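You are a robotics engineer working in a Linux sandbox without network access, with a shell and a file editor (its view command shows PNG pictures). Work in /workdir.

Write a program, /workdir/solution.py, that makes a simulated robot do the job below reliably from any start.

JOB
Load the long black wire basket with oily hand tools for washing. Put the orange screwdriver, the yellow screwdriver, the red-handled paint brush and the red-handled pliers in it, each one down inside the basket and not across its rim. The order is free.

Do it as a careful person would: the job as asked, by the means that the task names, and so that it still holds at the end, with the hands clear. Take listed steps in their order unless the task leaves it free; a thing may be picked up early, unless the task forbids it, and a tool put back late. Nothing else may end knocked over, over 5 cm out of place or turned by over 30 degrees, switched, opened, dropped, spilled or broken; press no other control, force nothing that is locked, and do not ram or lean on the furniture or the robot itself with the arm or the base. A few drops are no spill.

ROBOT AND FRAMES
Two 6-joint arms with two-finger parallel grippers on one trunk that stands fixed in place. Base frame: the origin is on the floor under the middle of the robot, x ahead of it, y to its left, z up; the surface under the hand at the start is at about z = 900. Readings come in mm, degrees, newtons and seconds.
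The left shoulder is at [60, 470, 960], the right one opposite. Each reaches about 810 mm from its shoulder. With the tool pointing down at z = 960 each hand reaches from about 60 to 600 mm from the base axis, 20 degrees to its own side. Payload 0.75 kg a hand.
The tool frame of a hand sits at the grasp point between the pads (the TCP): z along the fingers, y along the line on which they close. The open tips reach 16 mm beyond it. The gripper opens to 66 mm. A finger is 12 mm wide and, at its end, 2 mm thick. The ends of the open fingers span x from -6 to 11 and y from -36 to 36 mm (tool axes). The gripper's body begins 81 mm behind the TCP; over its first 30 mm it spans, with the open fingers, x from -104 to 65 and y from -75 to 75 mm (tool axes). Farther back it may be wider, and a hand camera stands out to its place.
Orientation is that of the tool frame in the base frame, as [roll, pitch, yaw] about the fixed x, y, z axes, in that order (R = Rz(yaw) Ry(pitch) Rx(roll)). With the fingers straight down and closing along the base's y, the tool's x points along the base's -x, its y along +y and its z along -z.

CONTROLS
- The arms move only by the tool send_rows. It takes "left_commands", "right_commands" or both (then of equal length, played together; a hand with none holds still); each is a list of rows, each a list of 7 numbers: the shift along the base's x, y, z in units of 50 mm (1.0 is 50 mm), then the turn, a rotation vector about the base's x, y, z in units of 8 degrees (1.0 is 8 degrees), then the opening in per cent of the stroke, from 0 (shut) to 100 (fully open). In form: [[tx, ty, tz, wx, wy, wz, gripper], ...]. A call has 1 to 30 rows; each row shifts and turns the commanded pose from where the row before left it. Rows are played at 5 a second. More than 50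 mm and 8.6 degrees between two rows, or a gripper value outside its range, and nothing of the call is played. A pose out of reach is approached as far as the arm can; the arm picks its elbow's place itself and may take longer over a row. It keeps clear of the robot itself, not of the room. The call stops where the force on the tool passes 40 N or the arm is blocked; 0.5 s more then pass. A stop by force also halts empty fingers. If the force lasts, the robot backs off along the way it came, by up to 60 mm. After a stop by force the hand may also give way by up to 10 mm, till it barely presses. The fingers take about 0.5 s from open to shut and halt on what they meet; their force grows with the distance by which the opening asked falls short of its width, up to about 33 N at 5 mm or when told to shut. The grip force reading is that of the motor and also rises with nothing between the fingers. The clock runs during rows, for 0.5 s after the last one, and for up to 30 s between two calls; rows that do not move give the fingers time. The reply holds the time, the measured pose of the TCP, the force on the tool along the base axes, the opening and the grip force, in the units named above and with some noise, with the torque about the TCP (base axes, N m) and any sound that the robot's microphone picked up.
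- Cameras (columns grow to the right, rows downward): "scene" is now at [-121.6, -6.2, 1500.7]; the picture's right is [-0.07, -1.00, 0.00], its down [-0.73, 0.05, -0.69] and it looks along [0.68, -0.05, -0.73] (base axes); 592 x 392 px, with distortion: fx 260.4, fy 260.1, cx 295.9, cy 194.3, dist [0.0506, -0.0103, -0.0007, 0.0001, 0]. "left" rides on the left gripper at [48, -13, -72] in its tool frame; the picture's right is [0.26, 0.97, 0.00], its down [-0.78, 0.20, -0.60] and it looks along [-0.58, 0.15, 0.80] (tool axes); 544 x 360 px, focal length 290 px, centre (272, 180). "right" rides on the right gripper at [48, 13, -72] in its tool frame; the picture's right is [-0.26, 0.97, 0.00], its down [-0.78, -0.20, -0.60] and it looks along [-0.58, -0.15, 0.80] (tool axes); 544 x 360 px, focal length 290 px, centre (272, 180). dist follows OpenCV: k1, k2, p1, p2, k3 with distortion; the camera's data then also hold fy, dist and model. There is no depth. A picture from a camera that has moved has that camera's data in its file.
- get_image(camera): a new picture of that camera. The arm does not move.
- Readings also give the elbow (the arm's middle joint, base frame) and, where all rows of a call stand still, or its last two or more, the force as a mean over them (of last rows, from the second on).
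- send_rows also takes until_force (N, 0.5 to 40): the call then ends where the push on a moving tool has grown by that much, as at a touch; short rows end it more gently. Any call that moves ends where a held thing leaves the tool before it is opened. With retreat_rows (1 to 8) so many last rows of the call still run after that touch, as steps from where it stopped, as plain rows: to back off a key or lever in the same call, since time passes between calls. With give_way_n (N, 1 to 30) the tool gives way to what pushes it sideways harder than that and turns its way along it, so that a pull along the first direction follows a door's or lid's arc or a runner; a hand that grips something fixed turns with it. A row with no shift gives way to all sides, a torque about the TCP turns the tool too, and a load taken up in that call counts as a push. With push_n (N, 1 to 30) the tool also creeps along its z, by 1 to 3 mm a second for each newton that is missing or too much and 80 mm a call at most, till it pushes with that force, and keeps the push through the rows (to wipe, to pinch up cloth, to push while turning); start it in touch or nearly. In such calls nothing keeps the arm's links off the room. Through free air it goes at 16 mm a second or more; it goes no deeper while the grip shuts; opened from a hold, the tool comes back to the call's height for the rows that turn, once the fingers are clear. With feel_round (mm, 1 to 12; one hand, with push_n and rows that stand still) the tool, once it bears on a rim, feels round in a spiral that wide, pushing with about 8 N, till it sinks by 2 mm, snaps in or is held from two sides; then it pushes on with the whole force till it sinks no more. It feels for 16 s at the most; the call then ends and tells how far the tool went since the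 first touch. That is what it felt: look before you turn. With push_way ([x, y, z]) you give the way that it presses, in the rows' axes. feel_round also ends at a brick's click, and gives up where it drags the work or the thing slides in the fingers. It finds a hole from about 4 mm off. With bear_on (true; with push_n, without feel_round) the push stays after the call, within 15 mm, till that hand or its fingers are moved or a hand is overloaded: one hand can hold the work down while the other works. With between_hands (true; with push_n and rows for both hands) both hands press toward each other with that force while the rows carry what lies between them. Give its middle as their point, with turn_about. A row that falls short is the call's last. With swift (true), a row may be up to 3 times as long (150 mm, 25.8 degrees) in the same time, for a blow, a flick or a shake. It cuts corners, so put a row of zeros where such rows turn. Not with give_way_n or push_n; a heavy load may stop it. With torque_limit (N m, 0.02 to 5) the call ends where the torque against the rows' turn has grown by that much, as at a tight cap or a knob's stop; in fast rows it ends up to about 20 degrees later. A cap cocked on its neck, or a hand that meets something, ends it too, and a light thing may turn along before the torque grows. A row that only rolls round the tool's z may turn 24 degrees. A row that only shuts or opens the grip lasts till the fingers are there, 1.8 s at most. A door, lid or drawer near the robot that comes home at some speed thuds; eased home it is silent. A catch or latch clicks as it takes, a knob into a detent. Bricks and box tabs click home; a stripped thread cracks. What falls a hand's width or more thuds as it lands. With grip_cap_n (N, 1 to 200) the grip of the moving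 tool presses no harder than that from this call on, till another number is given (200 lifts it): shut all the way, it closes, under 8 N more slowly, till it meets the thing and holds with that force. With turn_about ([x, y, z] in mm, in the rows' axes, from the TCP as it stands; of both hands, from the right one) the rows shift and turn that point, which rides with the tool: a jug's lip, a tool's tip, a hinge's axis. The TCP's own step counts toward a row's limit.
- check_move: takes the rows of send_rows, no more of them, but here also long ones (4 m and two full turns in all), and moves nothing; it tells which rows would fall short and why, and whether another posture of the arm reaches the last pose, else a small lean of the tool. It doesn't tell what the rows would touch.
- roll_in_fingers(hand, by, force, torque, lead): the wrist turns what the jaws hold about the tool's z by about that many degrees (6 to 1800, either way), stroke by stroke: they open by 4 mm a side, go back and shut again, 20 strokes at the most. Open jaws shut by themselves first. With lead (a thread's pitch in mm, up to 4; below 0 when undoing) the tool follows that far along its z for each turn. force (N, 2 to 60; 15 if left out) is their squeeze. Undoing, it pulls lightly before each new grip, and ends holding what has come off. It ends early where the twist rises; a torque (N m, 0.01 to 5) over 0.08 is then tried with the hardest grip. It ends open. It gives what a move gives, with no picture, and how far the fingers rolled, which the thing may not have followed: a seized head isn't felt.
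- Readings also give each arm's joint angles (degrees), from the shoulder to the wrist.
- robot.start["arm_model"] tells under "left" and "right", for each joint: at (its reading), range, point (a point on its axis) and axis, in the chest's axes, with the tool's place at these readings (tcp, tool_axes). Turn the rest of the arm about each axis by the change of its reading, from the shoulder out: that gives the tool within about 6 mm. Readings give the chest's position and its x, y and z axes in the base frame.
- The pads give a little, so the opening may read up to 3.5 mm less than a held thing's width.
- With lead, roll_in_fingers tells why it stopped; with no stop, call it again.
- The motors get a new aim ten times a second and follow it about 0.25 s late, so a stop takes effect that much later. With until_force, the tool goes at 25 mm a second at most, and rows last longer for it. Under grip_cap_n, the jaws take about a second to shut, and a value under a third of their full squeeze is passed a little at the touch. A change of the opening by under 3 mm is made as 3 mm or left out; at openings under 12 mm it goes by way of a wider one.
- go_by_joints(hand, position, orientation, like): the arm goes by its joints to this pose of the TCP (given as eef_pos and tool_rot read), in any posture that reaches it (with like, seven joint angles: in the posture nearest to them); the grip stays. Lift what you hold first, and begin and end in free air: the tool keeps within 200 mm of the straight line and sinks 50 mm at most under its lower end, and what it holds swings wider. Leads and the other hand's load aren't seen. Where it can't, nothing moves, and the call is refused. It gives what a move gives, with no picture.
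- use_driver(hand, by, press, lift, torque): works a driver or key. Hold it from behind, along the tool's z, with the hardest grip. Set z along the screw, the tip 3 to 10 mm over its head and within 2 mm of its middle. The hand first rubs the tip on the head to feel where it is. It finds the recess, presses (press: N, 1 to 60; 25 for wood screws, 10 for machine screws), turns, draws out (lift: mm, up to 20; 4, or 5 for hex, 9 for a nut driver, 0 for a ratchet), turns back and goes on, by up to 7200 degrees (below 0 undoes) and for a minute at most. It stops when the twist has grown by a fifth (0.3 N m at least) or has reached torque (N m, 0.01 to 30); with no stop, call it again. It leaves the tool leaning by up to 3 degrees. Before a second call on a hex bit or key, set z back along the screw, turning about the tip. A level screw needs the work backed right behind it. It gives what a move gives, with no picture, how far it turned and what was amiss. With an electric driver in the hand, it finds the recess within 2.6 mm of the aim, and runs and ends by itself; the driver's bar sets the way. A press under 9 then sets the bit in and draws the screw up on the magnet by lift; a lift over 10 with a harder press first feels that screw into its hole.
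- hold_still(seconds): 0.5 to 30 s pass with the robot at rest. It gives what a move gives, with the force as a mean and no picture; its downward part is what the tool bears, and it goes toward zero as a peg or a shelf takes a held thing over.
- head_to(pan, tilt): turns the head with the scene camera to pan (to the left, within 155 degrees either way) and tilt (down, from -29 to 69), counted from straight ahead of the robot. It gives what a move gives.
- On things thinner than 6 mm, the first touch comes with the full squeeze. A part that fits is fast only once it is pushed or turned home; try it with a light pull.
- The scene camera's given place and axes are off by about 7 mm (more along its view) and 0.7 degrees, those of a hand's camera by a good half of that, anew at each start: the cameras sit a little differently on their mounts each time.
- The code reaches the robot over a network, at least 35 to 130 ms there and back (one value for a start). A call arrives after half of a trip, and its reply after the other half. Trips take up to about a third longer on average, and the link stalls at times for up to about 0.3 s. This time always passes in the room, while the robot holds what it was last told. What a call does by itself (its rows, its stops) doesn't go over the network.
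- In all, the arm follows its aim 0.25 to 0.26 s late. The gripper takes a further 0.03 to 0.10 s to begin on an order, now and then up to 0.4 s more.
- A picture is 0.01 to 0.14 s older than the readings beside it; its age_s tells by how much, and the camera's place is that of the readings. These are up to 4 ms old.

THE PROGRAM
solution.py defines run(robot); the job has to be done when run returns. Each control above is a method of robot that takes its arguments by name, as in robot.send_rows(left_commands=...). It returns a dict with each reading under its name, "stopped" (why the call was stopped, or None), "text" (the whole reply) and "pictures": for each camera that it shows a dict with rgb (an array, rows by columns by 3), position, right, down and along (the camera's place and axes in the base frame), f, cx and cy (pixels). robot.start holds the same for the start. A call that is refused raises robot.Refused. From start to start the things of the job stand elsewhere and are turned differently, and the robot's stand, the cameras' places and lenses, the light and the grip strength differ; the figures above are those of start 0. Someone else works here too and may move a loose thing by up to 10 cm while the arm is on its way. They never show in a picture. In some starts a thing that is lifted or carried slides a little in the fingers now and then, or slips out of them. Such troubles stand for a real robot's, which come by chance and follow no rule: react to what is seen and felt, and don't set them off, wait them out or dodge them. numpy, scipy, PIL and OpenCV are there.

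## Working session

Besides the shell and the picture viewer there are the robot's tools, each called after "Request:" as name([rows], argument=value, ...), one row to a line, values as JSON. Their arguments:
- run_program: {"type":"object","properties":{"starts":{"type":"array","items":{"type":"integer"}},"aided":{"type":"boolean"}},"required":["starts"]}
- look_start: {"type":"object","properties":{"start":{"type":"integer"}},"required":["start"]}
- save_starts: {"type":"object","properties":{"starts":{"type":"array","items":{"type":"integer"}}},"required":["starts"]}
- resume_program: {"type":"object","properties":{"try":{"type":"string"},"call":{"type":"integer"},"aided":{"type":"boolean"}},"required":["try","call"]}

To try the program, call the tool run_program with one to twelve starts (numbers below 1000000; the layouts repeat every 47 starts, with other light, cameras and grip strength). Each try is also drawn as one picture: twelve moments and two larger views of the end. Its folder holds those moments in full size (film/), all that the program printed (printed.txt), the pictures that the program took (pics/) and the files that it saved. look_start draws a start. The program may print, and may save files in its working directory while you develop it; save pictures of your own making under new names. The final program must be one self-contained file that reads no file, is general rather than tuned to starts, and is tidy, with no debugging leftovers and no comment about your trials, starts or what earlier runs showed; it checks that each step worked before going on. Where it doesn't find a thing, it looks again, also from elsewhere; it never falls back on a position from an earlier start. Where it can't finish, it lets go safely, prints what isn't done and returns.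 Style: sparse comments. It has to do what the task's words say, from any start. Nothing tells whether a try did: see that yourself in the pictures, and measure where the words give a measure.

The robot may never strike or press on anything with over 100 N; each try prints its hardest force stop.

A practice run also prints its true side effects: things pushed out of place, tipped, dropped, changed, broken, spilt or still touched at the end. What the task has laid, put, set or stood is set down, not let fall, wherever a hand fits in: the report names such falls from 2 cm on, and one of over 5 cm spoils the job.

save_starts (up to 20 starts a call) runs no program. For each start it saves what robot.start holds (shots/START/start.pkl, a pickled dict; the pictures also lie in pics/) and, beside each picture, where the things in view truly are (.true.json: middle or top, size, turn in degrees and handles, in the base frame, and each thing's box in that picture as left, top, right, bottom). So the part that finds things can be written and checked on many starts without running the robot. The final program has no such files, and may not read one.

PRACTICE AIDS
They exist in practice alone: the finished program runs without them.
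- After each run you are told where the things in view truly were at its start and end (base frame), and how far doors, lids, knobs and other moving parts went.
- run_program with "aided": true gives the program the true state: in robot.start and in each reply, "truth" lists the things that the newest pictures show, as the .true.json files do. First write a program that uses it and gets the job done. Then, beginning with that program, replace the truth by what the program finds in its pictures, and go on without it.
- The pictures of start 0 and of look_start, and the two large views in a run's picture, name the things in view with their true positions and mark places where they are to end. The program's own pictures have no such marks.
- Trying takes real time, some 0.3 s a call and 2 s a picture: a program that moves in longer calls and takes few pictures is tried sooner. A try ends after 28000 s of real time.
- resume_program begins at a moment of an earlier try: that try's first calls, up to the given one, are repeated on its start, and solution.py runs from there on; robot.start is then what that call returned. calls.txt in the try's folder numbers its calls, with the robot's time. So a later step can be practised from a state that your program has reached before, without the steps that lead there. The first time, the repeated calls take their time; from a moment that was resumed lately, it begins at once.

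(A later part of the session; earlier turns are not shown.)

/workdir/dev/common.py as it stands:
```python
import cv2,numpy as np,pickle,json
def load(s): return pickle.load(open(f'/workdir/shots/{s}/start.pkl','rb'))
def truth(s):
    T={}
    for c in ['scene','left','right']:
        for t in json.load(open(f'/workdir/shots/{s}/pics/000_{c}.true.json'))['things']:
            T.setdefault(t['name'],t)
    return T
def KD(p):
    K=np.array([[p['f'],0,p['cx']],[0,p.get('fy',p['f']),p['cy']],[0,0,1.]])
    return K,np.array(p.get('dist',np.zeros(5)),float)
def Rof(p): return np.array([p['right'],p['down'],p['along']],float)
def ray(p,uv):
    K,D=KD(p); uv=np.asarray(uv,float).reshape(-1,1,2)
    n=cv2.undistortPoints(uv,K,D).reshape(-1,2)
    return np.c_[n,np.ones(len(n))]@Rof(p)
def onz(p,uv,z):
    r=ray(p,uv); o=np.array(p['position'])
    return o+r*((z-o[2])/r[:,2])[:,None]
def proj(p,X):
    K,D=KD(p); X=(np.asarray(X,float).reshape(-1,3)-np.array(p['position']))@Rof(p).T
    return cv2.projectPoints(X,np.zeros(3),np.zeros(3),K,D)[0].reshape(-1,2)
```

```bash
cd /workdir; cat dev/vis.py; cat dev/t_hand.py; cat dev/rect.py; cat dev/show.py; cat solution.py
```

```text
import itertools
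import cv2
import numpy as np
from scipy.spatial.transform import Rotation
BENCH=900.
HALF_L,HALF_W,RIM,FLOOR=183.,48.5,1033.,902.
def rotv(v): return Rotation.from_rotvec(np.radians(v)).as_matrix()
def rotz(a): return rotv([0,0,a])
class View:
    def __init__(self,pic):
        self.f,self.c=pic['f'],np.array([pic['cx'],pic['cy']])
        self.pos=np.array(pic['position'],float)
        self.R=np.array([pic['right'],pic['down'],pic['along']],float).T
        self.rgb=np.ascontiguousarray(pic['rgb'])
        if 'dist' in pic:
            K=np.array([[self.f,0,self.c[0]],[0,pic['fy'],self.c[1]],[0,0,1]]); N=K.copy(); N[1,1]=self.f
            self.rgb=cv2.undistort(self.rgb,K,np.array(pic['dist'],float),None,N)
        self.light=np.log(self.rgb.astype(np.float32).mean(2)+25)
    def moved(self,fix,about):
        v=object.__new__(View); v.__dict__.update(self.__dict__)
        T=rotv(fix[3:]); v.R=T@self.R; v.pos=about+fix[:3]+T@(self.pos-about)
        return v
    def project(self,X):
        c=(X-self.pos)@self.R
        return c[...,:2]/np.maximum(c[...,2:],1.)*self.f+self.c
    def cast(self,uv,z):
        d=np.concatenate([(uv-self.c)/self.f,np.ones(uv.shape[:-1]+(1,))],-1)@self.R.T
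        return self.pos+d*((z-self.pos[2])/np.minimum(d[...,2:],-1e-3))
    def sample(self,img,X,border=0):
        uv=self.project(X).clip(-50,5000).astype(np.float32)
        return cv2.remap(img,uv[...,0],uv[...,1],cv2.INTER_LINEAR,borderValue=border)
def disk(r): return cv2.getStructuringElement(cv2.MORPH_ELLIPSE,(2*r+1,2*r+1))
def free_mask(view):
    g=cv2.GaussianBlur(view.rgb,(0,0),1.0).astype(np.float32)
    v=g.max(2)
    dark=cv2.morphologyEx((v<62).astype(np.uint8),cv2.MORPH_OPEN,disk(11))
    vivid=cv2.morphologyEx(((v-g.min(2)>0.55*v+8)&(g[...,2]<v)).astype(np.uint8),cv2.MORPH_OPEN,disk(3))
    return 1-cv2.dilate(dark|vivid,disk(5)).astype(np.float32)
def wire_lines(view,free,mid,along,across,half,wire,reach,slope,keep):
    """Dark wires that run roughly along a model edge: (strength, two pixels, their places on the edge)."""
    ts=np.linspace(-half,half,241)
    ok=view.sample(free,(mid+ts[:,None]*along)[None]+np.linspace(-reach,reach,9)[:,None,None]*across).max(0)>.5
    if ok.sum()<12: return []
    a,b=ts[ok][[0,-1]]
    ends=mid+np.outer([a,b],along); depth=(ends-view.pos)@view.R[:,2]
    s=np.linspace(0,1,100); ts=a+(b-a)*s*depth[0]/(s*depth[0]+(1-s)*depth[1])
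    span=np.linalg.norm(np.diff(view.project(ends),axis=0))
    P=mid+ts[:,None]*along
    px=np.linalg.norm(P-view.pos,axis=1)/view.f
    sight=view.pos-P; sight-=np.outer(sight@along,along)
    k=np.linalg.norm(sight,axis=1)/np.maximum(np.abs(sight@np.cross(along,across)),1)
    step=.5; d=np.arange(-reach-slope*half,reach+slope*half,step)
    def at(img,off): return view.sample(img,P[:,None]+(d[None]+off[:,None])[...,None]*across)
    out,inn=k*(wire/2+1.2*px),k*np.maximum(wire/2-1.2*px,0)
    resp=sum(np.clip(at(view.light,sg*out)-at(view.light,sg*inn),-.5,.5) for sg in(-1,1))
    resp*=(at(free,out)>.99)&(at(free,-out)>.99)
    tc=np.median(ts); slopes=np.arange(-slope,slope+1e-6,.6/(b-a)*2)
    idx=np.arange(len(d))[None,None]+np.rint(np.outer(slopes,ts-tc)/step).astype(int)[...,None]
    table=(resp[np.arange(100)[None,:,None],idx.clip(0,len(d)-1)]).mean(1)*span
    table[:,np.abs(d)>reach]=-1
    found=[]
    for _ in range(keep):
        i,j=np.unravel_index(table.argmax(),table.shape)
        if table[i,j]<6: break
        w=resp[np.arange(100),idx[i,:,j].clip(0,len(d)-1)].clip(0)
        cw=np.cumsum(w); t=ts[np.searchsorted(cw,cw[-1]*np.array([.12,.88]))]
        X=mid+np.outer(t,along)
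        found.append((table[i,j],view.project(X+np.outer(d[j]+slopes[i]*(t-tc),across))))
        table[:,np.abs(d-d[j])<2.5]=-1
    return found
def basket_edges(basket,dims=None):
    L,W,Z,F=dims or (HALF_L,HALF_W,RIM,FLOOR)
    B=rotz(basket[2]); c=np.array([basket[0],basket[1],0.]); x,y,z=B.T
    sides=[(c+s*W*x+h*z,y,x,L,w) for h,w in((Z,5.),(F,3.5)) for s in(-1,1)]
    ends=[(c+s*L*y+h*z,x,y,W,w) for h,w in((Z,5.),(F,3.5)) for s in(-1,1)]
    return sides,ends
def line_misfit(view,edge,uv):
    n=np.cross(edge[0]-view.pos,edge[1])@view.R
    return (np.c_[uv-view.c,np.full(len(uv),view.f)]@n)/np.hypot(n[0],n[1])
def fit_hand_to_basket(view,tcp,basket,prior,spread,log=None):
    free=free_mask(view); sides,ends=basket_edges(basket)
    fix=prior.copy()
    for edges,reach,slope,keep,noise in((sides,32,.16,5,2.5),(sides,8,.04,3,1.5),(sides+ends,5,.03,1,1.2)):
        v=view.moved(fix,tcp); near=[view.moved(fix+e*.1,tcp) for e in np.eye(6)]
        options=[]
        for i,e in enumerate(edges):
            opt=[(0.,np.zeros((6,6)),np.zeros(6),0.,None)]
            for strength,uv in wire_lines(v,free,*e,reach*(1 if i<4 else 4),slope,keep):
                r=line_misfit(v,e,uv); J=np.array([line_misfit(n,e,uv)-r for n in near]).T/.1/noise; r=r/noise
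                opt.append((strength,J.T@J,J.T@r,r@r,uv))
            options.append(opt)
        combos=np.array(list(itertools.product(*[range(len(o)) for o in options])))
        S,H,g,c=(sum(np.array([o[k] for o in opt])[combos[:,i]] for i,opt in enumerate(options)) for k in range(4))
        r0=(fix-prior)/spread
        H=H+np.diag(spread**-2.); g=g+r0/spread
        dx=-np.linalg.solve(H,g[...,None])[...,0]
        chi=c+r0@r0+(g*dx).sum(1)
        best=np.argmax(S-3*chi)
        fix=fix+dx[best]
        got=[opt[k] for opt,k in zip(options,combos[best])]
    if log is not None: log.append((got,chi[best],free))
    return fix,np.array([o[0] for o in got])
import sys,glob,pickle,time; sys.path.insert(0,'/workdir/dev')
from vis import *
import common
np.set_printoptions(precision=1,suppress=True,linewidth=200)
exec(open('/workdir/dev/kin.py').read())
def draw(view,basket,got=(),free=None):
    im=view.rgb[:,:,::-1].copy()
    if free is not None: im[free<.5,0]=90
    for e in sum(basket_edges(basket),[]):
        X=e[0]+np.linspace(-e[3],e[3],60)[:,None]*e[1]; X=X[(X-view.pos)@view.R[:,2]>20]
        for u in view.project(X): cv2.circle(im,tuple(int(round(a)) for a in u.clip(-99,999)),1,(0,255,0),-1)
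    for o in got:
        if o[4] is not None:
            for u in o[4]: cv2.circle(im,tuple(int(round(a)) for a in u),4,(0,0,255),1)
    return im
if __name__=='__main__':
  ims=[];res=[]
  for f in sorted(glob.glob('/workdir/runs/009_*/log.pkl')):
    s=int(f.split('start')[1].split('/')[0]); b=common.truth(s)['mesh basket']; c=b.get('top') or b['centre']; basket=(c[0],c[1],b['yaw']%180-90)
    for t,r in pickle.load(open(f,'rb')):
        if t!='pic' or 'scene' in r['pictures']: continue
        h=list(r['pictures'])[0]; v=View(r['pictures'][h]); tcp=np.array(r[h+'_eef_pos']); log=[]; t0=time.time()
        fix,S=fit_hand_to_basket(v,tcp,basket,np.zeros(6),np.array([12,12,7,3.5,3.5,3.5]),log)
        print(s,h[0],fix,S.round(),round(log[0][1],1))
        res.append((s,h,r,basket,fix,log[0][0]))
        ims.append(cv2.resize(draw(v.moved(fix,tcp),basket,log[0][0],log[0][2]),(476,315)))
  pickle.dump(res,open('/workdir/dev/res.pkl','wb'))
  ims=ims[::4][:16]
  cv2.imwrite('/workdir/pics/z.png',np.vstack([np.hstack(ims[i:i+4]) for i in range(0,len(ims)-3,4)]))
import sys; sys.path.insert(0,'/workdir/dev')
from common import *
def rect(p,c,yaw,z,a=(-130,130),b=(-70,70),S=5,grid=True):
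    u=np.array([np.cos(np.radians(yaw)),np.sin(np.radians(yaw)),0]);v=np.array([-u[1],u[0],0])
    A,B=np.meshgrid(np.arange(a[0],a[1],1/S),np.arange(b[1],b[0],-1/S))
    X=np.array([c[0],c[1],z])+A[...,None]*u+B[...,None]*v
    uv=proj(p,X.reshape(-1,3)).reshape(A.shape+(2,)).astype(np.float32)
    im=cv2.remap(p['rgb'][:,:,::-1].copy(),uv[...,0],uv[...,1],cv2.INTER_CUBIC)
    if grid:
        for t in range(-200,200,10):
            col=(0,255,255) if t%50==0 else (0,140,0)
            if a[0]<=t<a[1]: im[::4,int((t-a[0])*S)]=col
            if b[0]<t<=b[1]: im[int((b[1]-t)*S),::4]=col
    return im
import sys,glob,cv2,numpy as np,os
run=sys.argv[1]
if not os.path.isdir(run): run=sorted(glob.glob(f'/workdir/runs/{run}*'))[-1]
fs=sorted(f for f in glob.glob(run+'/pics/*.png') if not os.path.basename(f).startswith('000'))
a=int(sys.argv[2]) if len(sys.argv)>2 else 0; b=int(sys.argv[3]) if len(sys.argv)>3 else a+16
print(len(fs),'pictures')
ims=[]
for f in fs[a:b]:
    im=cv2.imread(f)
    if 'scene' in f: im=im[60:300,120:483]
    im=cv2.resize(im,(476,315),interpolation=cv2.INTER_AREA)
    cv2.putText(im,os.path.basename(f)[:-4],(4,16),0,0.55,(0,255,255),2); ims.append(im)
while len(ims)%4: ims.append(ims[0]*0)
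cv2.imwrite('/workdir/pics/z.png',np.vstack([np.hstack(ims[i:i+4]) for i in range(0,len(ims),4)]))
import numpy as np, pickle, time
from scipy.spatial.transform import Rotation as Rot
def Rm(rpy): return Rot.from_euler('xyz',rpy,degrees=True).as_matrix()
def RV(v): return Rot.from_rotvec(np.radians(v)).as_matrix()
DOWN=np.diag([-1.,1,-1])
class P:
    def __init__(s,robot):
        s.r=robot; s.last=robot.start; s.log=[]
        s.cmd={h:(np.array(s.last[h+'_eef_pos'],float),Rm(s.last[h+'_tool_rot'])) for h in('left','right')}
        s.g={'left':100,'right':100}
    def pose(s,h): return np.array(s.last[h+'_eef_pos'],float),Rm(s.last[h+'_tool_rot'])
    def rec(s,tag,r):
        s.last={**s.last,**r}; s.log.append((tag,r)); return r
    def go(s,h,p,R=None,g=None,step=35,ang=7,hold=0,rebase=False,**kw):
        p0,R0=s.pose(h) if rebase else s.cmd[h]
        p=np.array(p,float); R=s.cmd[h][1] if R is None else R
        if g is not None: s.g[h]=g
        w=np.degrees(Rot.from_matrix(R@R0.T).as_rotvec())
        n=int(max(1,np.ceil(np.linalg.norm(p-p0)/step),np.ceil(np.linalg.norm(w)/ang)))
        rows=[[*((p-p0)/n/50),*(w/n/8),s.g[h]]]*n+[[0]*6+[s.g[h]]]*hold
        rows=[[float(v) for v in r] for r in rows]
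        for i in range(0,len(rows),30):
            r=s.rec('go',s.r.send_rows(**{h+'_commands':rows[i:i+30]},**kw))
            if r['stopped']: break
        s.cmd[h]=(p,R); r['cmd']=(h,p,R)
        q,Q=s.pose(h)
        print(h,'t',r['t'],'cmd',p.round(1),'err',(q-p).round(1),'rot',np.degrees(Rot.from_matrix(Q@R.T).as_rotvec()).round(1),'F',r[h+'_ft_force'],'open',r[h+'_opening'],r[h+'_grip_force'],'stop',r['stopped'],'pics',list(r.get('pictures',{})))
        return r
    def pic(s,c,tag='pic'):
        r=s.r.get_image(camera=c); s.log.append((tag,{**s.last,**r})); return r
    def save(s): pickle.dump(s.log,open('log.pkl','wb'))
    def servo(s,h,p,R,n=3,tol=2.0,**kw):
        p=np.array(p,float)
        s.go(h,p,R,**kw)
        for i in range(n):
            q,Q=s.pose(h)
            if np.linalg.norm(q-p)<tol: break
            s.go(h,s.cmd[h][0]+(p-q),R@Q.T@s.cmd[h][1])
    def shift(s,h,d,**kw): return s.go(h,s.cmd[h][0]+np.array(d,float),**kw)
    def truth(s,n):
        for t in s.last['truth']:
            if t['name']==n: return t
def U(yaw): return np.array([np.cos(np.radians(yaw)),np.sin(np.radians(yaw)),0])
def YAW(y): return RV([0,0,y])@DOWN
def touch(s,h,step=3,n=14):
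    z0=s.pose(h)[0][2]; st=0
    for i in range(n):
        s.shift(h,[0,0,-step]); z=s.pose(h)[0][2]
        st=st+1 if z0-z<0.35*step and z<926 else 0
        z0=z
        if st>=1: break
SIDE={'left':1,'right':-1}
UPPER,FORE,HAND,CRANK=305.9,300.0,199.7,np.radians(11.31)
def shoulder(h): return np.array([60.,470.*SIDE[h],960.])
def Ry(a): return np.array([[np.cos(a),0,np.sin(a)],[0,1,0],[-np.sin(a),0,np.cos(a)]])
def Rz(a): return np.array([[np.cos(a),-np.sin(a),0],[np.sin(a),np.cos(a),0],[0,0,1]])
def fk(h,q):
    a=np.radians(q); s=-SIDE[h]
    B=Rz(s*a[0]); e=shoulder(h)+B@Ry(a[1]+CRANK)[:,2]*UPPER
    F=B@Ry(a[1]+a[2]); w=e+F[:,2]*FORE
    R=F@Rz(s*a[3])@Ry(a[4])@Rz(s*a[5])
    return w+R[:,2]*HAND,R
def ik(h,p,R):
    s=-SIDE[h]; d=p-R[:,2]*HAND-shoulder(h); D=np.linalg.norm(d)
    c=(D*D-UPPER**2-FORE**2)/(2*UPPER*FORE)
    if abs(c)>1: return None
    bend=np.arccos(c); az=np.arctan2(d[1],d[0])
    up=np.arctan2(np.hypot(d[0],d[1]),d[2])-np.arctan2(FORE*np.sin(bend),UPPER+FORE*c)
    M=(Rz(az)@Ry(up+bend)).T@R
    return np.degrees([s*az,up-CRANK,bend+CRANK,s*np.arctan2(M[1,2],M[0,2]),np.arccos(np.clip(M[2,2],-1,1)),s*np.arctan2(M[2,1],-M[2,0])])
def jq(r,h): return np.delete(np.array(r[h+'_joint angles'],float),2)
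def run(robot):
    s=P(robot)
    rng=np.random.default_rng(int(abs(s.last['head pan, tilt'][0]*10+s.last['head pan, tilt'][1]*100)))
    b=s.truth('mesh basket'); c=np.array(b.get('top') or b['centre']); yaw=(b['yaw']%180)-90
    for h in ('right','left'):
        sg=SIDE[h]; n=0; tries=0
        s.go(h,[330,sg*300,1120],YAW(-sg*70),g=35)
        while n<7 and tries<500:
            tries+=1
            R=RV([0,0,yaw+rng.normal()*2])@RV([-sg*rng.uniform(0,35),rng.normal()*2,0])@YAW(-sg*90)
            p=c+RV([0,0,yaw])@np.array([rng.normal()*8,sg*rng.uniform(-20,170),0]); p[2]=rng.uniform(1085,1130)
            if np.linalg.norm(p-R[:,2]*HAND-shoulder(h))>590: continue
            n+=1
            s.go(h,p,R); s.pic(h)
            for k in range(2):
                s.shift(h,[rng.normal()*4,rng.normal()*4,rng.normal()*4])
        s.go(h,[330,sg*330,1120],YAW(-sg*70))
        s.go(h,[250,sg*470,1180],DOWN)
    s.pic('scene')
    s.save()
```

View /workdir/start0/pics/000_scene.png

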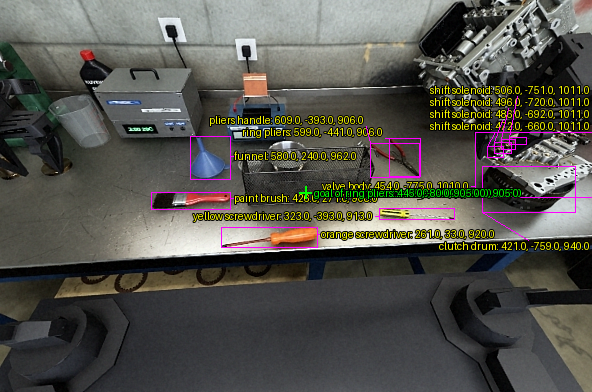

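```bash
cd /workdir; ls runs/008_start0/pics runs/007_start0/pics runs/006_start0/pics | head -100; cat runs/008_start0/printed.txt | cut -c1-200 | head -70; python3 dev/show.py 008
```

```text
runs/006_start0/pics:
000_left.json
000_left.png
000_right.json
000_right.png
000_scene.json
000_scene.png
003_right.json
003_right.png
007_right.json
007_right.png
016_right.json
016_right.png
020_right.json
020_right.png
022_right.json
022_right.png
025_right.json
025_right.png
031_right.json
031_right.png
032_scene.json
032_scene.png
034_right.json
034_right.png
036_right.json
036_right.png
041_left.json
041_left.png
047_left.json
047_left.png
053_left.json
053_left.png
055_left.json
055_left.png
057_left.json
057_left.png
059_left.json
059_left.png
060_scene.json
060_scene.png

runs/007_start0/pics:
000_left.json
000_left.png
000_right.json
000_right.png
000_scene.json
000_scene.png
014_right.json
014_right.png
017_right.json
017_right.png
019_right.json
019_right.png
023_right.json
023_right.png
026_right.json
026_right.png
035_right.json
035_right.png
038_right.json
038_right.png
040_right.json
040_right.png
044_right.json
044_right.png
046_right.json
046_right.png
049_right.json
049_right.png
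054_right.json
054_right.png
056_right.json
056_right.png
058_right.json
058_right.png
062_right.json
062_right.png

runs/008_start0/pics:
000_left.json
000_left.png
000_right.json
000_right.png
000_scene.json
000_scene.png
003_right.json
003_right.png
005_right.json
005_right.png
008_right.json
008_right.png
010_right.json
010_right.png
012_right.json
012_right.png
015_right.json
015_right.png
017_right.json
right t 1.8 cmd [ 480. -400. 1100.] err [-1.5 -0.9 -2.2] rot [0.  0.6 0. ] F [-20.1, -4.1, -13.6] open 33.1 0.1 stop None pics []
right t 3.6 cmd [ 620.8 -450.5  990. ] err [-2.9  2.1 -4.6] rot [-0.1  0.6  0.1] F [-24.0, -0.5, -7.0] open 30.0 0.0 stop None pics []
right t 4.7 cmd [ 622.8 -450.5  927. ] err [-1.3  2.  -4.1] rot [-0.1  0.6  0.3] F [27.2, 1.9, 13.6] open 30.0 0.1 stop None pics []
right t 5.7 cmd [ 622.8 -450.5  924. ] err [-0.3  2.  -1.3] rot [-0.1  0.3  0.3] F [26.9, 1.7, 16.1] open 29.6 0.0 stop None pics []
right t 8.0 cmd [ 622.8 -450.5  928. ] err [-0.5  0.3 -5.4] rot [-0.3  0.2  0.1] F [10.9, 0.4, 5.4] open 12.1 11.2 stop None pics []
## shut [622.3, -450.2, 922.6] 12.1 11.2 ([605.0, -436.0, 906.0], 93.0, 0, [899.0, 914.0]) ([616.0, -388.0, 906.0], [0.0, 0.0, -1.0], [564.0, -440.0, 904.0], -0.0)
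right t 9.9 cmd [ 617.8 -450.5  973. ] err [ -3.    0.4 -19.3] rot [-0.2  1.8  0. ] F [-6.9, -0.7, -2.5] open 0.0 26.1 stop stopped in row 4 (right hand): the held thing left the tool; the commanded p
## lift [614.8, -450.1, 953.7] 0.0 26.1 ([600.0, -441.0, 906.0], 91.0, 0, [899.0, 914.0]) ([612.0, -393.0, 906.0], [0.0, 0.0, -1.0], [558.0, -444.0, 904.0], -0.0)
right t 11.6 cmd [ 612.8 -450.5 1018. ] err [ -3.3  -0.  -13.8] rot [-0.2  1.3  0. ] F [-4.5, -0.6, 1.3] open 0.0 25.8 stop None pics []
## lift [609.5, -450.5, 1004.2] 0.0 25.8 ([600.0, -441.0, 906.0], 91.0, 0, [899.0, 914.0]) ([612.0, -393.0, 906.0], [0.0, 0.0, -1.0], [558.0, -444.0, 904.0], -0.0)
right t 12.5 cmd [ 607.8 -450.5 1063. ] err [  1.8   0.1 -58.9] rot [-0.2  1.3  0. ] F [-0.7, -0.3, 1.3] open 0.0 26.1 stop None pics []
## lift [609.6, -450.4, 1004.1] 0.0 26.1 ([600.0, -441.0, 906.0], 91.0, 0, [899.0, 914.0]) ([612.0, -393.0, 906.0], [0.0, 0.0, -1.0], [558.0, -444.0, 904.0], -0.0)
right t 15.0 cmd [ 607.8 -450.5 1063. ] err [  1.8   0.1 -59.2] rot [-0.2  1.3  0. ] F [-1.9, -0.1, 2.0] open 0.0 25.8 stop None pics []
## 8 [609.6, -450.4, 1003.8] 0.0 25.8 ([600.0, -441.0, 906.0], 91.0, 0, [899.0, 914.0]) ([612.0, -393.0, 906.0], [0.0, 0.0, -1.0], [558.0, -444.0, 904.0], -0.0)
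right t 17.6 cmd [ 607.8 -450.5 1063. ] err [  1.8   0.1 -59.6] rot [-0.2  1.4  0. ] F [0.1, -0.6, 2.7] open 0.0 25.6 stop None pics []
## 6 [609.6, -450.4, 1003.4] 0.0 25.6 ([600.0, -441.0, 906.0], 91.0, 0, [899.0, 914.0]) ([612.0, -393.0, 906.0], [0.0, 0.0, -1.0], [558.0, -444.0, 904.0], -0.0)
right t 20.3 cmd [ 607.8 -450.5 1063. ] err [  1.9  -0.1 -60.1] rot [-0.2  1.4  0. ] F [-1.0, -0.2, 2.4] open 0.0 25.7 stop None pics []
## 4 [609.7, -450.6, 1002.9] 0.0 25.7 ([600.0, -441.0, 906.0], 91.0, 0, [899.0, 914.0]) ([612.0, -393.0, 906.0], [0.0, 0.0, -1.0], [558.0, -444.0, 904.0], -0.0)
right t 22.9 cmd [ 607.8 -450.5 1063. ] err [  1.9  -0.1 -60.5] rot [-0.2  1.4  0. ] F [-0.5, -0.5, 1.0] open 0.0 25.7 stop None pics []
## 3 [609.7, -450.6, 1002.5] 0.0 25.7 ([600.0, -441.0, 906.0], 91.0, 0, [899.0, 914.0]) ([612.0, -393.0, 906.0], [0.0, 0.0, -1.0], [558.0, -444.0, 904.0], -0.0)
right t 25.6 cmd [ 607.8 -450.5 1063. ] err [  2.    0.2 -60.7] rot [-0.2  1.5  0. ] F [-1.1, -0.1, 1.4] open 0.0 26.8 stop None pics []
## 2 [609.8, -450.3, 1002.3] 0.0 26.8 ([600.0, -441.0, 906.0], 91.0, 0, [899.0, 914.0]) ([612.0, -393.0, 906.0], [0.0, 0.0, -1.0], [558.0, -444.0, 904.0], -0.0)
right t 28.2 cmd [ 607.8 -450.5 1063. ] err [  2.    0.2 -60.9] rot [-0.2  1.5  0. ] F [0.5, -0.1, 0.9] open 0.0 25.6 stop None pics []
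## 1.5 [609.8, -450.3, 1002.1] 0.0 25.6 ([600.0, -441.0, 906.0], 91.0, 0, [899.0, 914.0]) ([612.0, -393.0, 906.0], [0.0, 0.0, -1.0], [558.0, -444.0, 904.0], -0.0)
19 pictures
```

View /workdir/pics/z.png

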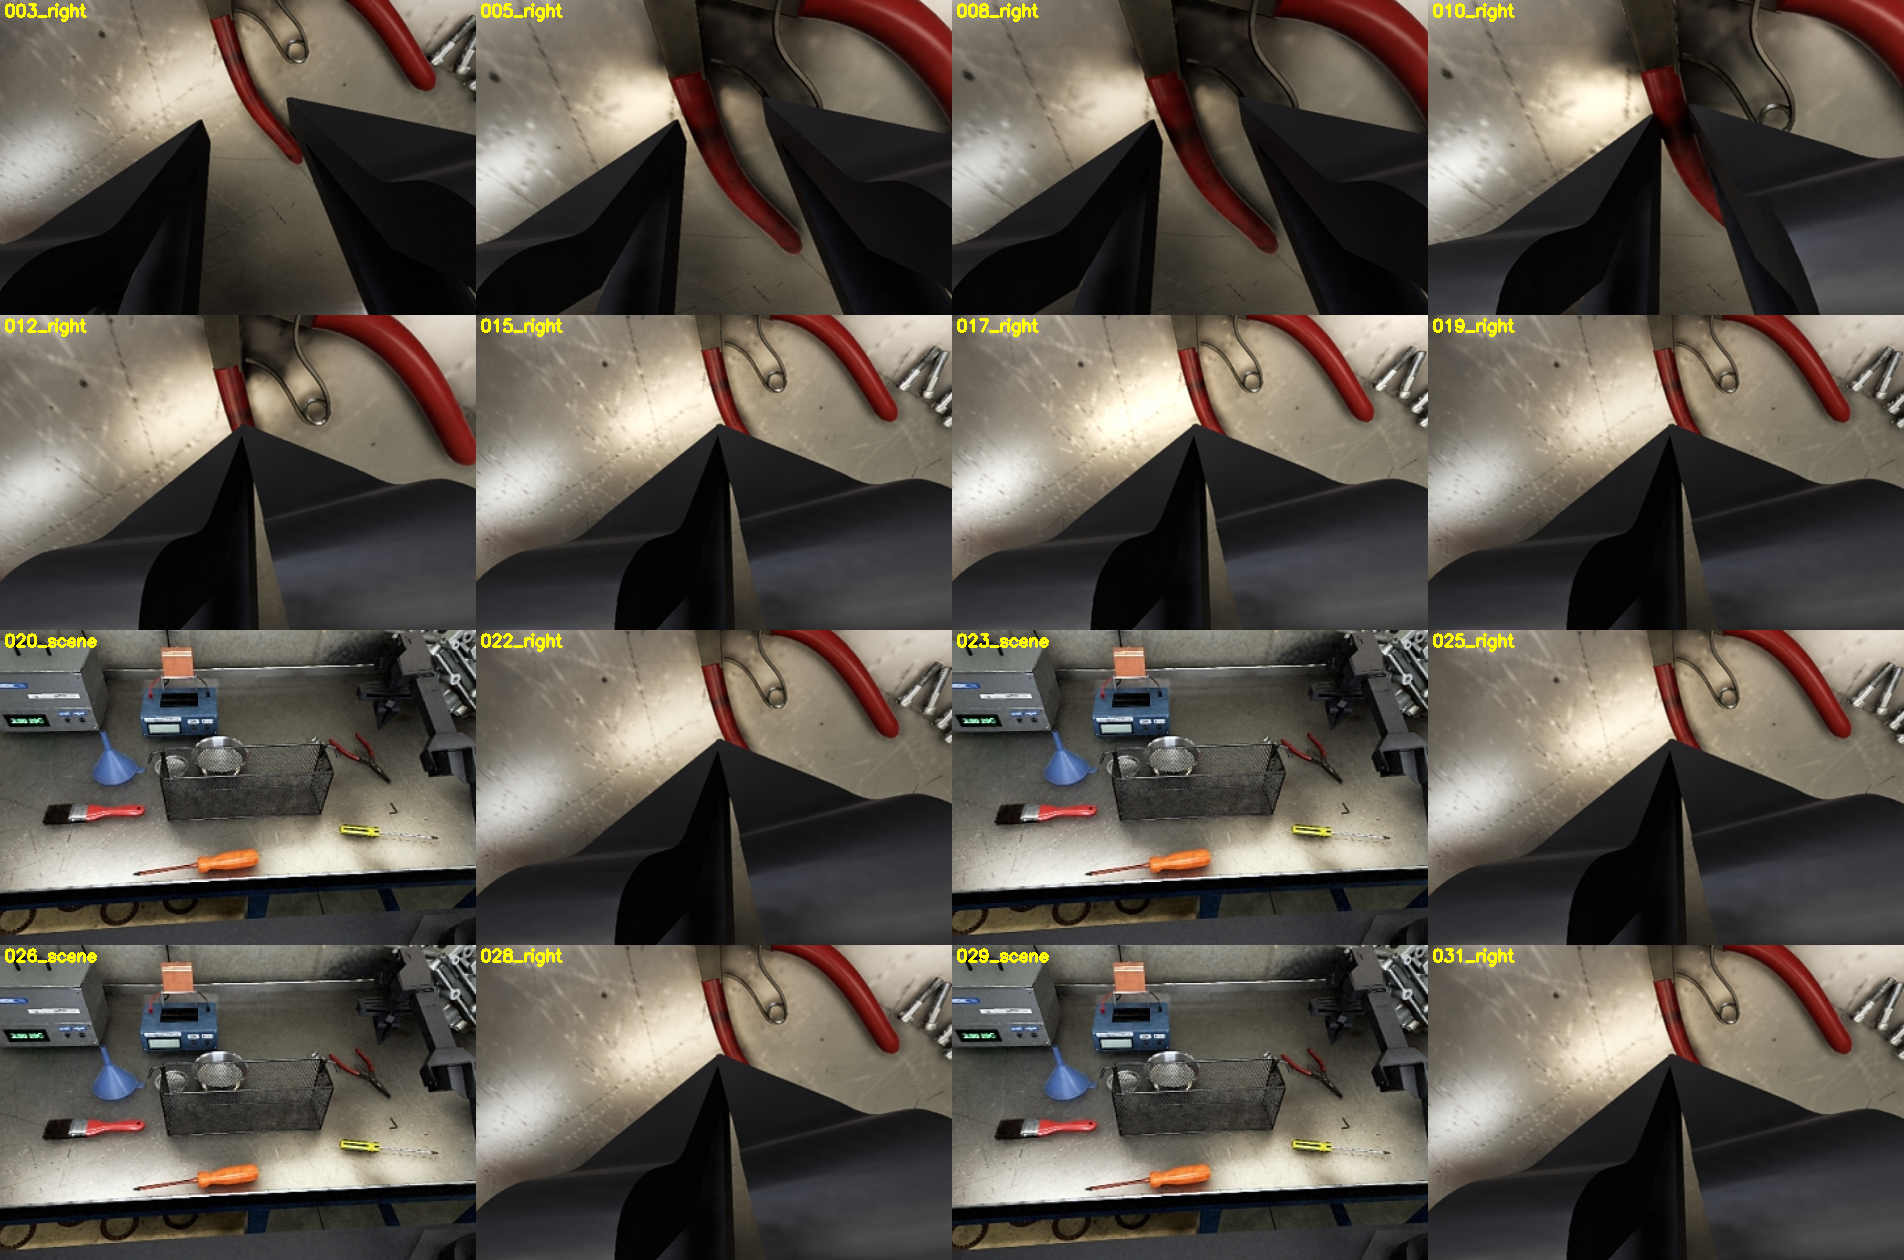

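```bash
cd /workdir; grep '##' runs/007_start0/printed.txt | cut -c1-220; python3 dev/show.py 007
```

```text
15 pictures
```

View /workdir/pics/z.png

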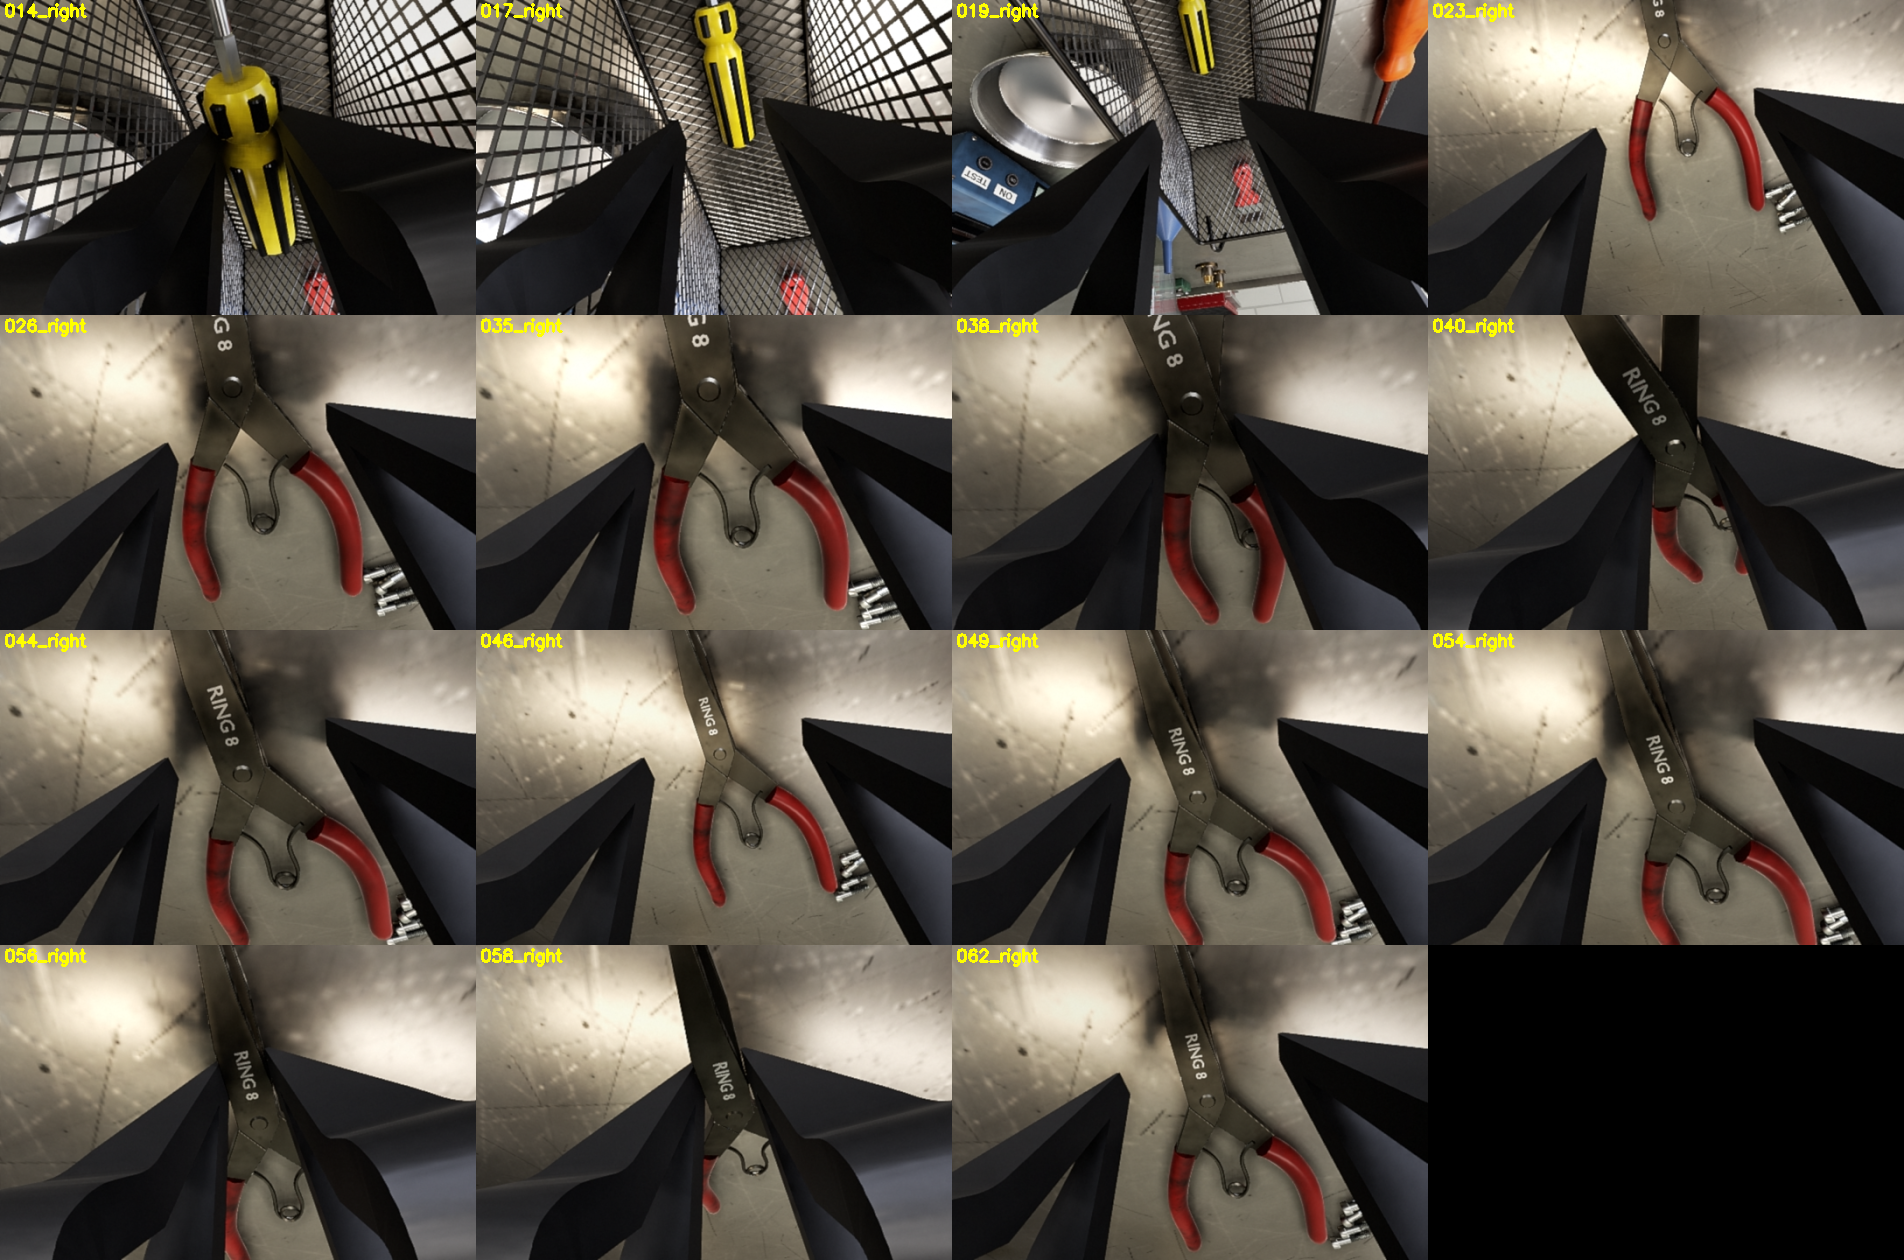

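```bash
cd /workdir; cat > dev/tab2.py <<'E'
import sys; sys.path.insert(0,'/workdir/dev')
from common import *
def c(t): 
    p=t.get('centre') or t.get('top'); return '%4d %4d %4d'%(p[0],p[1],t['yaw'])
for s in range(36):
    T=truth(s)
    print('%2d'%s,' | '.join(c(T[n]) if n in T else '      -       ' for n in('mesh basket','orange screwdriver','yellow screwdriver','paint brush','ring pliers','funnel')), T.get('pliers handle',{}).get('hinge',T.get('pliers handle',{}).get('pivot','')))
print(truth(0)['pliers handle']); print(truth(0)['ring pliers']); print(list(truth(0)))
E
python3 dev/tab2.py; python3 - <<'E'
import pickle
L=pickle.load(open('/workdir/runs/007_start0/log.pkl','rb'))
for i,(t,r) in enumerate(L):
    if t=='pic' and i>20: print(i,r['right_eef_pos'],r['right_opening'],r['right_grip_force'])
E
```

```text
 0  445  -80  -90 |  261   33   96 |  323 -393 -100 |  426  271   91 |  599 -441   94 |  580  240  -90 [558.0, -446.0, 904.0]
 1  454  -58  -94 |  337 -116  -95 |  331 -480   92 |  390  245 -154 |  566 -434  -21 |       -        [579.0, -395.0, 904.0]
 2  495   70  -90 |  375   94   97 |  329 -279   98 |  409  354    4 |  615 -333  121 |  630  390  -90 [580.0, -356.0, 904.0]
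 3  429 -108   92 |  298  -55   84 |  258 -339  -96 |  374  211 -168 |  540 -503  105 |  580  240  -90 [501.0, -515.0, 904.0]
 4  429  -78   89 |  295  -10 -106 |  289 -371   62 |  388  382   80 |  632 -418  161 |  580  290  -90 [621.0, -458.0, 904.0]
 5       -        |  349  -16   86 |  295 -335  -56 |  290  251   96 |  551 -470   -2 |       -        [550.0, -429.0, 904.0]
 6       -        |  319  -34   99 |  414 -249   93 |  477  294   97 |  605 -465   -3 |       -        [605.0, -424.0, 904.0]
 7  428 -118   95 |  268  -74   87 |  296 -331  -68 |  352  324  -55 |  629 -523   91 |  580  240  -90 
 8  477  -52  -89 |  332    1   73 |  379 -364   90 |  441  384  -85 |  673 -400  132 |  630  290  -90 [644.0, -429.0, 904.0]
 9  445 -130  -90 |  303  -64   61 |  294 -367  136 |  332  254 -151 |  585 -564   34 |  580  190  -90 
10  495  -30  -90 |  410   64   88 |  347 -289  -50 |  454  371  -78 |  666 -416 -154 |  630  290  -90 [686.0, -452.0, 904.0]
11  445  -80  -90 |  274  -35 -101 |  305 -294 -124 |  358  292   92 |  611 -451 -103 |  580  240  -90 [652.0, -458.0, 904.0]
12       -        |  292   17  -60 |  351 -386   85 |  325  400  120 |  762 -379   73 |  580  290  -90 
13  495  -80  -90 |  389  -15  -84 |  334 -347   97 |  462  262   57 |  539 -525  -77 |       -        [579.0, -514.0, 904.0]
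14  495  -80  -90 |  376  -95  104 |  382 -419  114 |  376  214 -167 |  652 -527   64 |       -        
15  495  -30  -90 |  389  -68  -99 |  388 -313  107 |  452  369  -83 |  616 -399 -107 |  630  290  -90 [656.0, -409.0, 904.0]
16  445  -80  -90 |  299  -21 -114 |  328 -391  -97 |  360  288  -13 |  477 -502   -4 |  580  240  -90 [478.0, -461.0, 904.0]
17  421  -62  -91 |  285   12  102 |  285 -368   76 |  362  343  179 |  543 -509   48 |  580  240  -90 
18  545   20  -90 |  384   29  -65 |  432 -245  -68 |  435  451  -95 |  653 -372   58 |       -        
19  475 -124   86 |  360  -99  -90 |  356 -427  -99 |  427  281   64 |  536 -484   20 |       -        
20  445 -130  -90 |  281  -73  -91 |  293 -424  -53 |  397  263  -65 |  540 -539 -102 |       -        
21       -        |  298  -24   76 |  301 -352   90 |  393  244 -163 |  633 -513    8 |  580  240  -90 
22  445  -80  -90 |  289  -61 -109 |  273 -344 -107 |  368  255   40 |  575 -349  180 |  580  240  -90 [577.0, -390.0, 904.0]
23  445 -130  -90 |  313  -87   86 |  350 -427  -88 |  294  283 -119 |  590 -531  117 |  580  190  -90 
24  495  -30  -90 |  349   19   87 |  382 -316   87 |  374  288 -151 |  663 -451 -154 |  630  290  -90 [683.0, -487.0, 904.0]
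25  453   33  -88 |  360  -49  -90 |  377 -323  160 |  326  262  -90 |  546 -530  -58 |       -        [580.0, -507.0, 904.0]
26  436 -129  -90 |  290  -40  100 |  280 -350  107 |  315  283  107 |  595 -458  -86 |  580  240  -90 
27  472  -46  -89 |  333   46  -86 |  307 -452  -89 |  367  252  179 |  600 -461   87 |       -        [559.0, -461.0, 904.0]
28  463 -176  -92 |  313  -72  -81 |  329 -372 -111 |  405  234   53 |  628 -518 -171 |       -        
29       -        |  307  126  -81 |  333 -310 -175 |  344  335  177 |  554 -478 -106 |  580  290  -90 [594.0, -488.0, 904.0]
30  442  -92   92 |  290  -76  -63 |  302 -340  -92 |  292  191 -101 |  523 -507  109 |  580  240  -90 [485.0, -522.0, 904.0]
31  495  -80  -90 |  386  -26  -88 |  306 -412   93 |  436  298  -33 |  629 -452   98 |       -        
32  445  -80  -90 |  296  -25 -101 |  303 -439   91 |  301  292  -49 |  501 -463 -154 |  580  240  -90 [521.0, -499.0, 904.0]
33  425  -12  -89 |  286  -31  103 |  322 -320 -148 |  379  345  170 |  573 -444   81 |  580  240  -90 [532.0, -440.0, 904.0]
34  445 -130  -90 |  324  -28  -98 |  436 -409  175 |  361  182    4 |  667 -502 -128 |  580  190  -90 
35  434 -109  -90 |  270  -26  -76 |  265 -352  -96 |  336  275  152 |  548 -510  -75 |  580  240  -90 
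{'name': 'pliers handle', 'centre': [609.0, -393.0, 906.0], 'moves': 'turns', 'axis': [0.0, 0.0, -1.0], 'pivot': [558.0, -446.0, 904.0], 'now': -0.0, 'shut_open': [0.0, 24.0], 'box': [370, 143, 419, 177]}
{'name': 'ring pliers', 'centre': [599.0, -441.0, 906.0], 'size': [47.0, 222.0, 15.0], 'yaw': 94.0, 'tilt': 0, 'foot_top_z': [899.0, 914.0], 'box': [389, 138, 420, 176]}
['orange screwdriver', 'mesh basket', 'yellow screwdriver', 'paint brush', 'ring pliers', 'hex key', 'shift solenoid', 'valve body', 'clutch drum', 'pliers handle', 'funnel', 'spacer sleeve']
21 [576.2, -436.9, 929.0] 55.8 0.0
29 [579.6, -437.5, 917.0] 56.2 0.1
31 [579.1, -435.3, 916.6] 27.3 32.9
33 [575.9, -437.7, 959.1] 17.9 32.6
36 [578.8, -438.1, 918.0] 55.8 0.1
38 [564.0, -439.9, 963.5] 55.8 0.0
41 [564.2, -441.5, 923.7] 55.8 0.0
45 [564.5, -442.6, 918.8] 55.8 0.0
47 [563.6, -443.4, 917.6] 15.2 33.0
49 [564.3, -444.1, 970.7] 15.2 33.4
52 [564.3, -445.5, 931.2] 56.2 0.0
```

```bash
cd /workdir; python3 - <<'E'
import sys; sys.path.insert(0,'/workdir/dev')
from common import *
import collections
N=collections.Counter()
for s in range(36):
    T=truth(s); N.update(T.keys())
print(N)
for s in (0,1,2,9,13,16,18,20,28,34):
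    T=truth(s); print(s)
    for n in ('valve body','clutch drum','hex key','spacer sleeve','ring pliers'):
        if n in T: t=T[n]; print('   ',n,t.get('centre') or t.get('top'),t['size'],t['yaw'],t['foot_top_z'])
E
cat > dev/ortho.py <<'E'
import sys; sys.path.insert(0,'/workdir/dev')
from common import *
ims=[]
for s in map(int,sys.argv[1:]):
    p=load(s)['pictures']['scene']
    Y,X=np.meshgrid(np.arange(850,-950,-2.),np.arange(1000,150,-2.))
    uv=proj(p,np.stack([X,Y,0*X+905],-1).reshape(-1,3)).reshape(X.shape+(2,)).astype(np.float32)
    im=cv2.remap(p['rgb'][:,:,::-1].copy(),uv[...,0],uv[...,1],cv2.INTER_CUBIC)
    im[::50,::5]=(0,255,255); im[::5,25::50]=(0,255,255)
    cv2.putText(im,str(s),(5,20),0,.7,(0,255,0),2); ims.append(im)
cv2.imwrite('/workdir/pics/z.png',np.vstack([np.hstack(ims[i:i+2]) for i in range(0,len(ims),2)]))
E
python3 dev/ortho.py 9 16 20 34 12 18
```

```text
Counter({'orange screwdriver': 36, 'yellow screwdriver': 36, 'paint brush': 36, 'ring pliers': 36, 'hex key': 33, 'mesh basket': 31, 'funnel': 24, 'shift solenoid': 22, 'valve body': 22, 'clutch drum': 22, 'pliers handle': 21, 'spacer sleeve': 6, 'pump hub bush': 5, 'pump hub': 4, 'valve body bolt': 1})
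0
    valve body [454.0, -775.0, 1010.0] [218.0, 258.0, 59.0] -158.0 [980.0, 1039.0]
    clutch drum [421.0, -759.0, 940.0] [196.0, 196.0, 80.0] -90.0 [900.0, 980.0]
    hex key [404.0, -434.0, 902.0] [34.0, 20.0, 4.0] -175.0 [900.0, 904.0]
    spacer sleeve [609.0, -323.0, 903.0] [8.0, 8.0, 7.0] -90.0 [900.0, 907.0]
    ring pliers [599.0, -441.0, 906.0] [47.0, 222.0, 15.0] 94.0 [899.0, 914.0]
1
    valve body [504.0, -825.0, 1010.0] [218.0, 258.0, 59.0] -158.0 [980.0, 1039.0]
    clutch drum [471.0, -809.0, 940.0] [196.0, 196.0, 80.0] -90.0 [900.0, 980.0]
    hex key [454.0, -484.0, 902.0] [34.0, 20.0, 4.0] -175.0 [900.0, 904.0]
    ring pliers [566.0, -434.0, 906.0] [47.0, 222.0, 15.0] -21.0 [899.0, 914.0]
2
    valve body [504.0, -625.0, 1010.0] [218.0, 258.0, 59.0] -158.0 [980.0, 1039.0]
    clutch drum [471.0, -609.0, 940.0] [196.0, 196.0, 80.0] -90.0 [900.0, 980.0]
    ring pliers [615.0, -333.0, 906.0] [47.0, 222.0, 15.0] 121.0 [899.0, 914.0]
9
    hex key [404.0, -484.0, 902.0] [34.0, 20.0, 4.0] -175.0 [900.0, 904.0]
    ring pliers [585.0, -564.0, 906.0] [47.0, 222.0, 15.0] 34.0 [899.0, 914.0]
13
    valve body [504.0, -775.0, 1010.0] [218.0, 258.0, 59.0] -158.0 [980.0, 1039.0]
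    clutch drum [471.0, -759.0, 940.0] [196.0, 196.0, 80.0] -90.0 [900.0, 980.0]
    hex key [454.0, -434.0, 902.0] [34.0, 20.0, 4.0] -175.0 [900.0, 904.0]
    ring pliers [539.0, -525.0, 906.0] [47.0, 222.0, 15.0] -77.0 [899.0, 914.0]
16
    valve body [454.0, -775.0, 1010.0] [218.0, 258.0, 59.0] -158.0 [980.0, 1039.0]
    clutch drum [421.0, -759.0, 940.0] [196.0, 196.0, 80.0] -90.0 [900.0, 980.0]
    hex key [404.0, -434.0, 902.0] [34.0, 20.0, 4.0] -175.0 [900.0, 904.0]
    spacer sleeve [609.0, -323.0, 903.0] [8.0, 8.0, 7.0] -90.0 [900.0, 907.0]
    ring pliers [477.0, -502.0, 906.0] [47.0, 222.0, 15.0] -4.0 [899.0, 914.0]
18
    valve body [554.0, -675.0, 1010.0] [218.0, 258.0, 59.0] -158.0 [980.0, 1039.0]
    clutch drum [521.0, -659.0, 940.0] [196.0, 196.0, 80.0] -90.0 [900.0, 980.0]
    ring pliers [653.0, -372.0, 906.0] [47.0, 222.0, 15.0] 58.0 [899.0, 914.0]
20
    hex key [404.0, -484.0, 902.0] [34.0, 20.0, 4.0] -175.0 [900.0, 904.0]
    ring pliers [540.0, -539.0, 906.0] [47.0, 222.0, 15.0] -102.0 [899.0, 914.0]
28
    hex key [454.0, -484.0, 902.0] [34.0, 20.0, 4.0] -175.0 [900.0, 904.0]
    ring pliers [628.0, -518.0, 906.0] [47.0, 222.0, 15.0] -171.0 [899.0, 914.0]
34
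    ring pliers [667.0, -502.0, 906.0] [47.0, 222.0, 15.0] -128.0 [899.0, 914.0]
```

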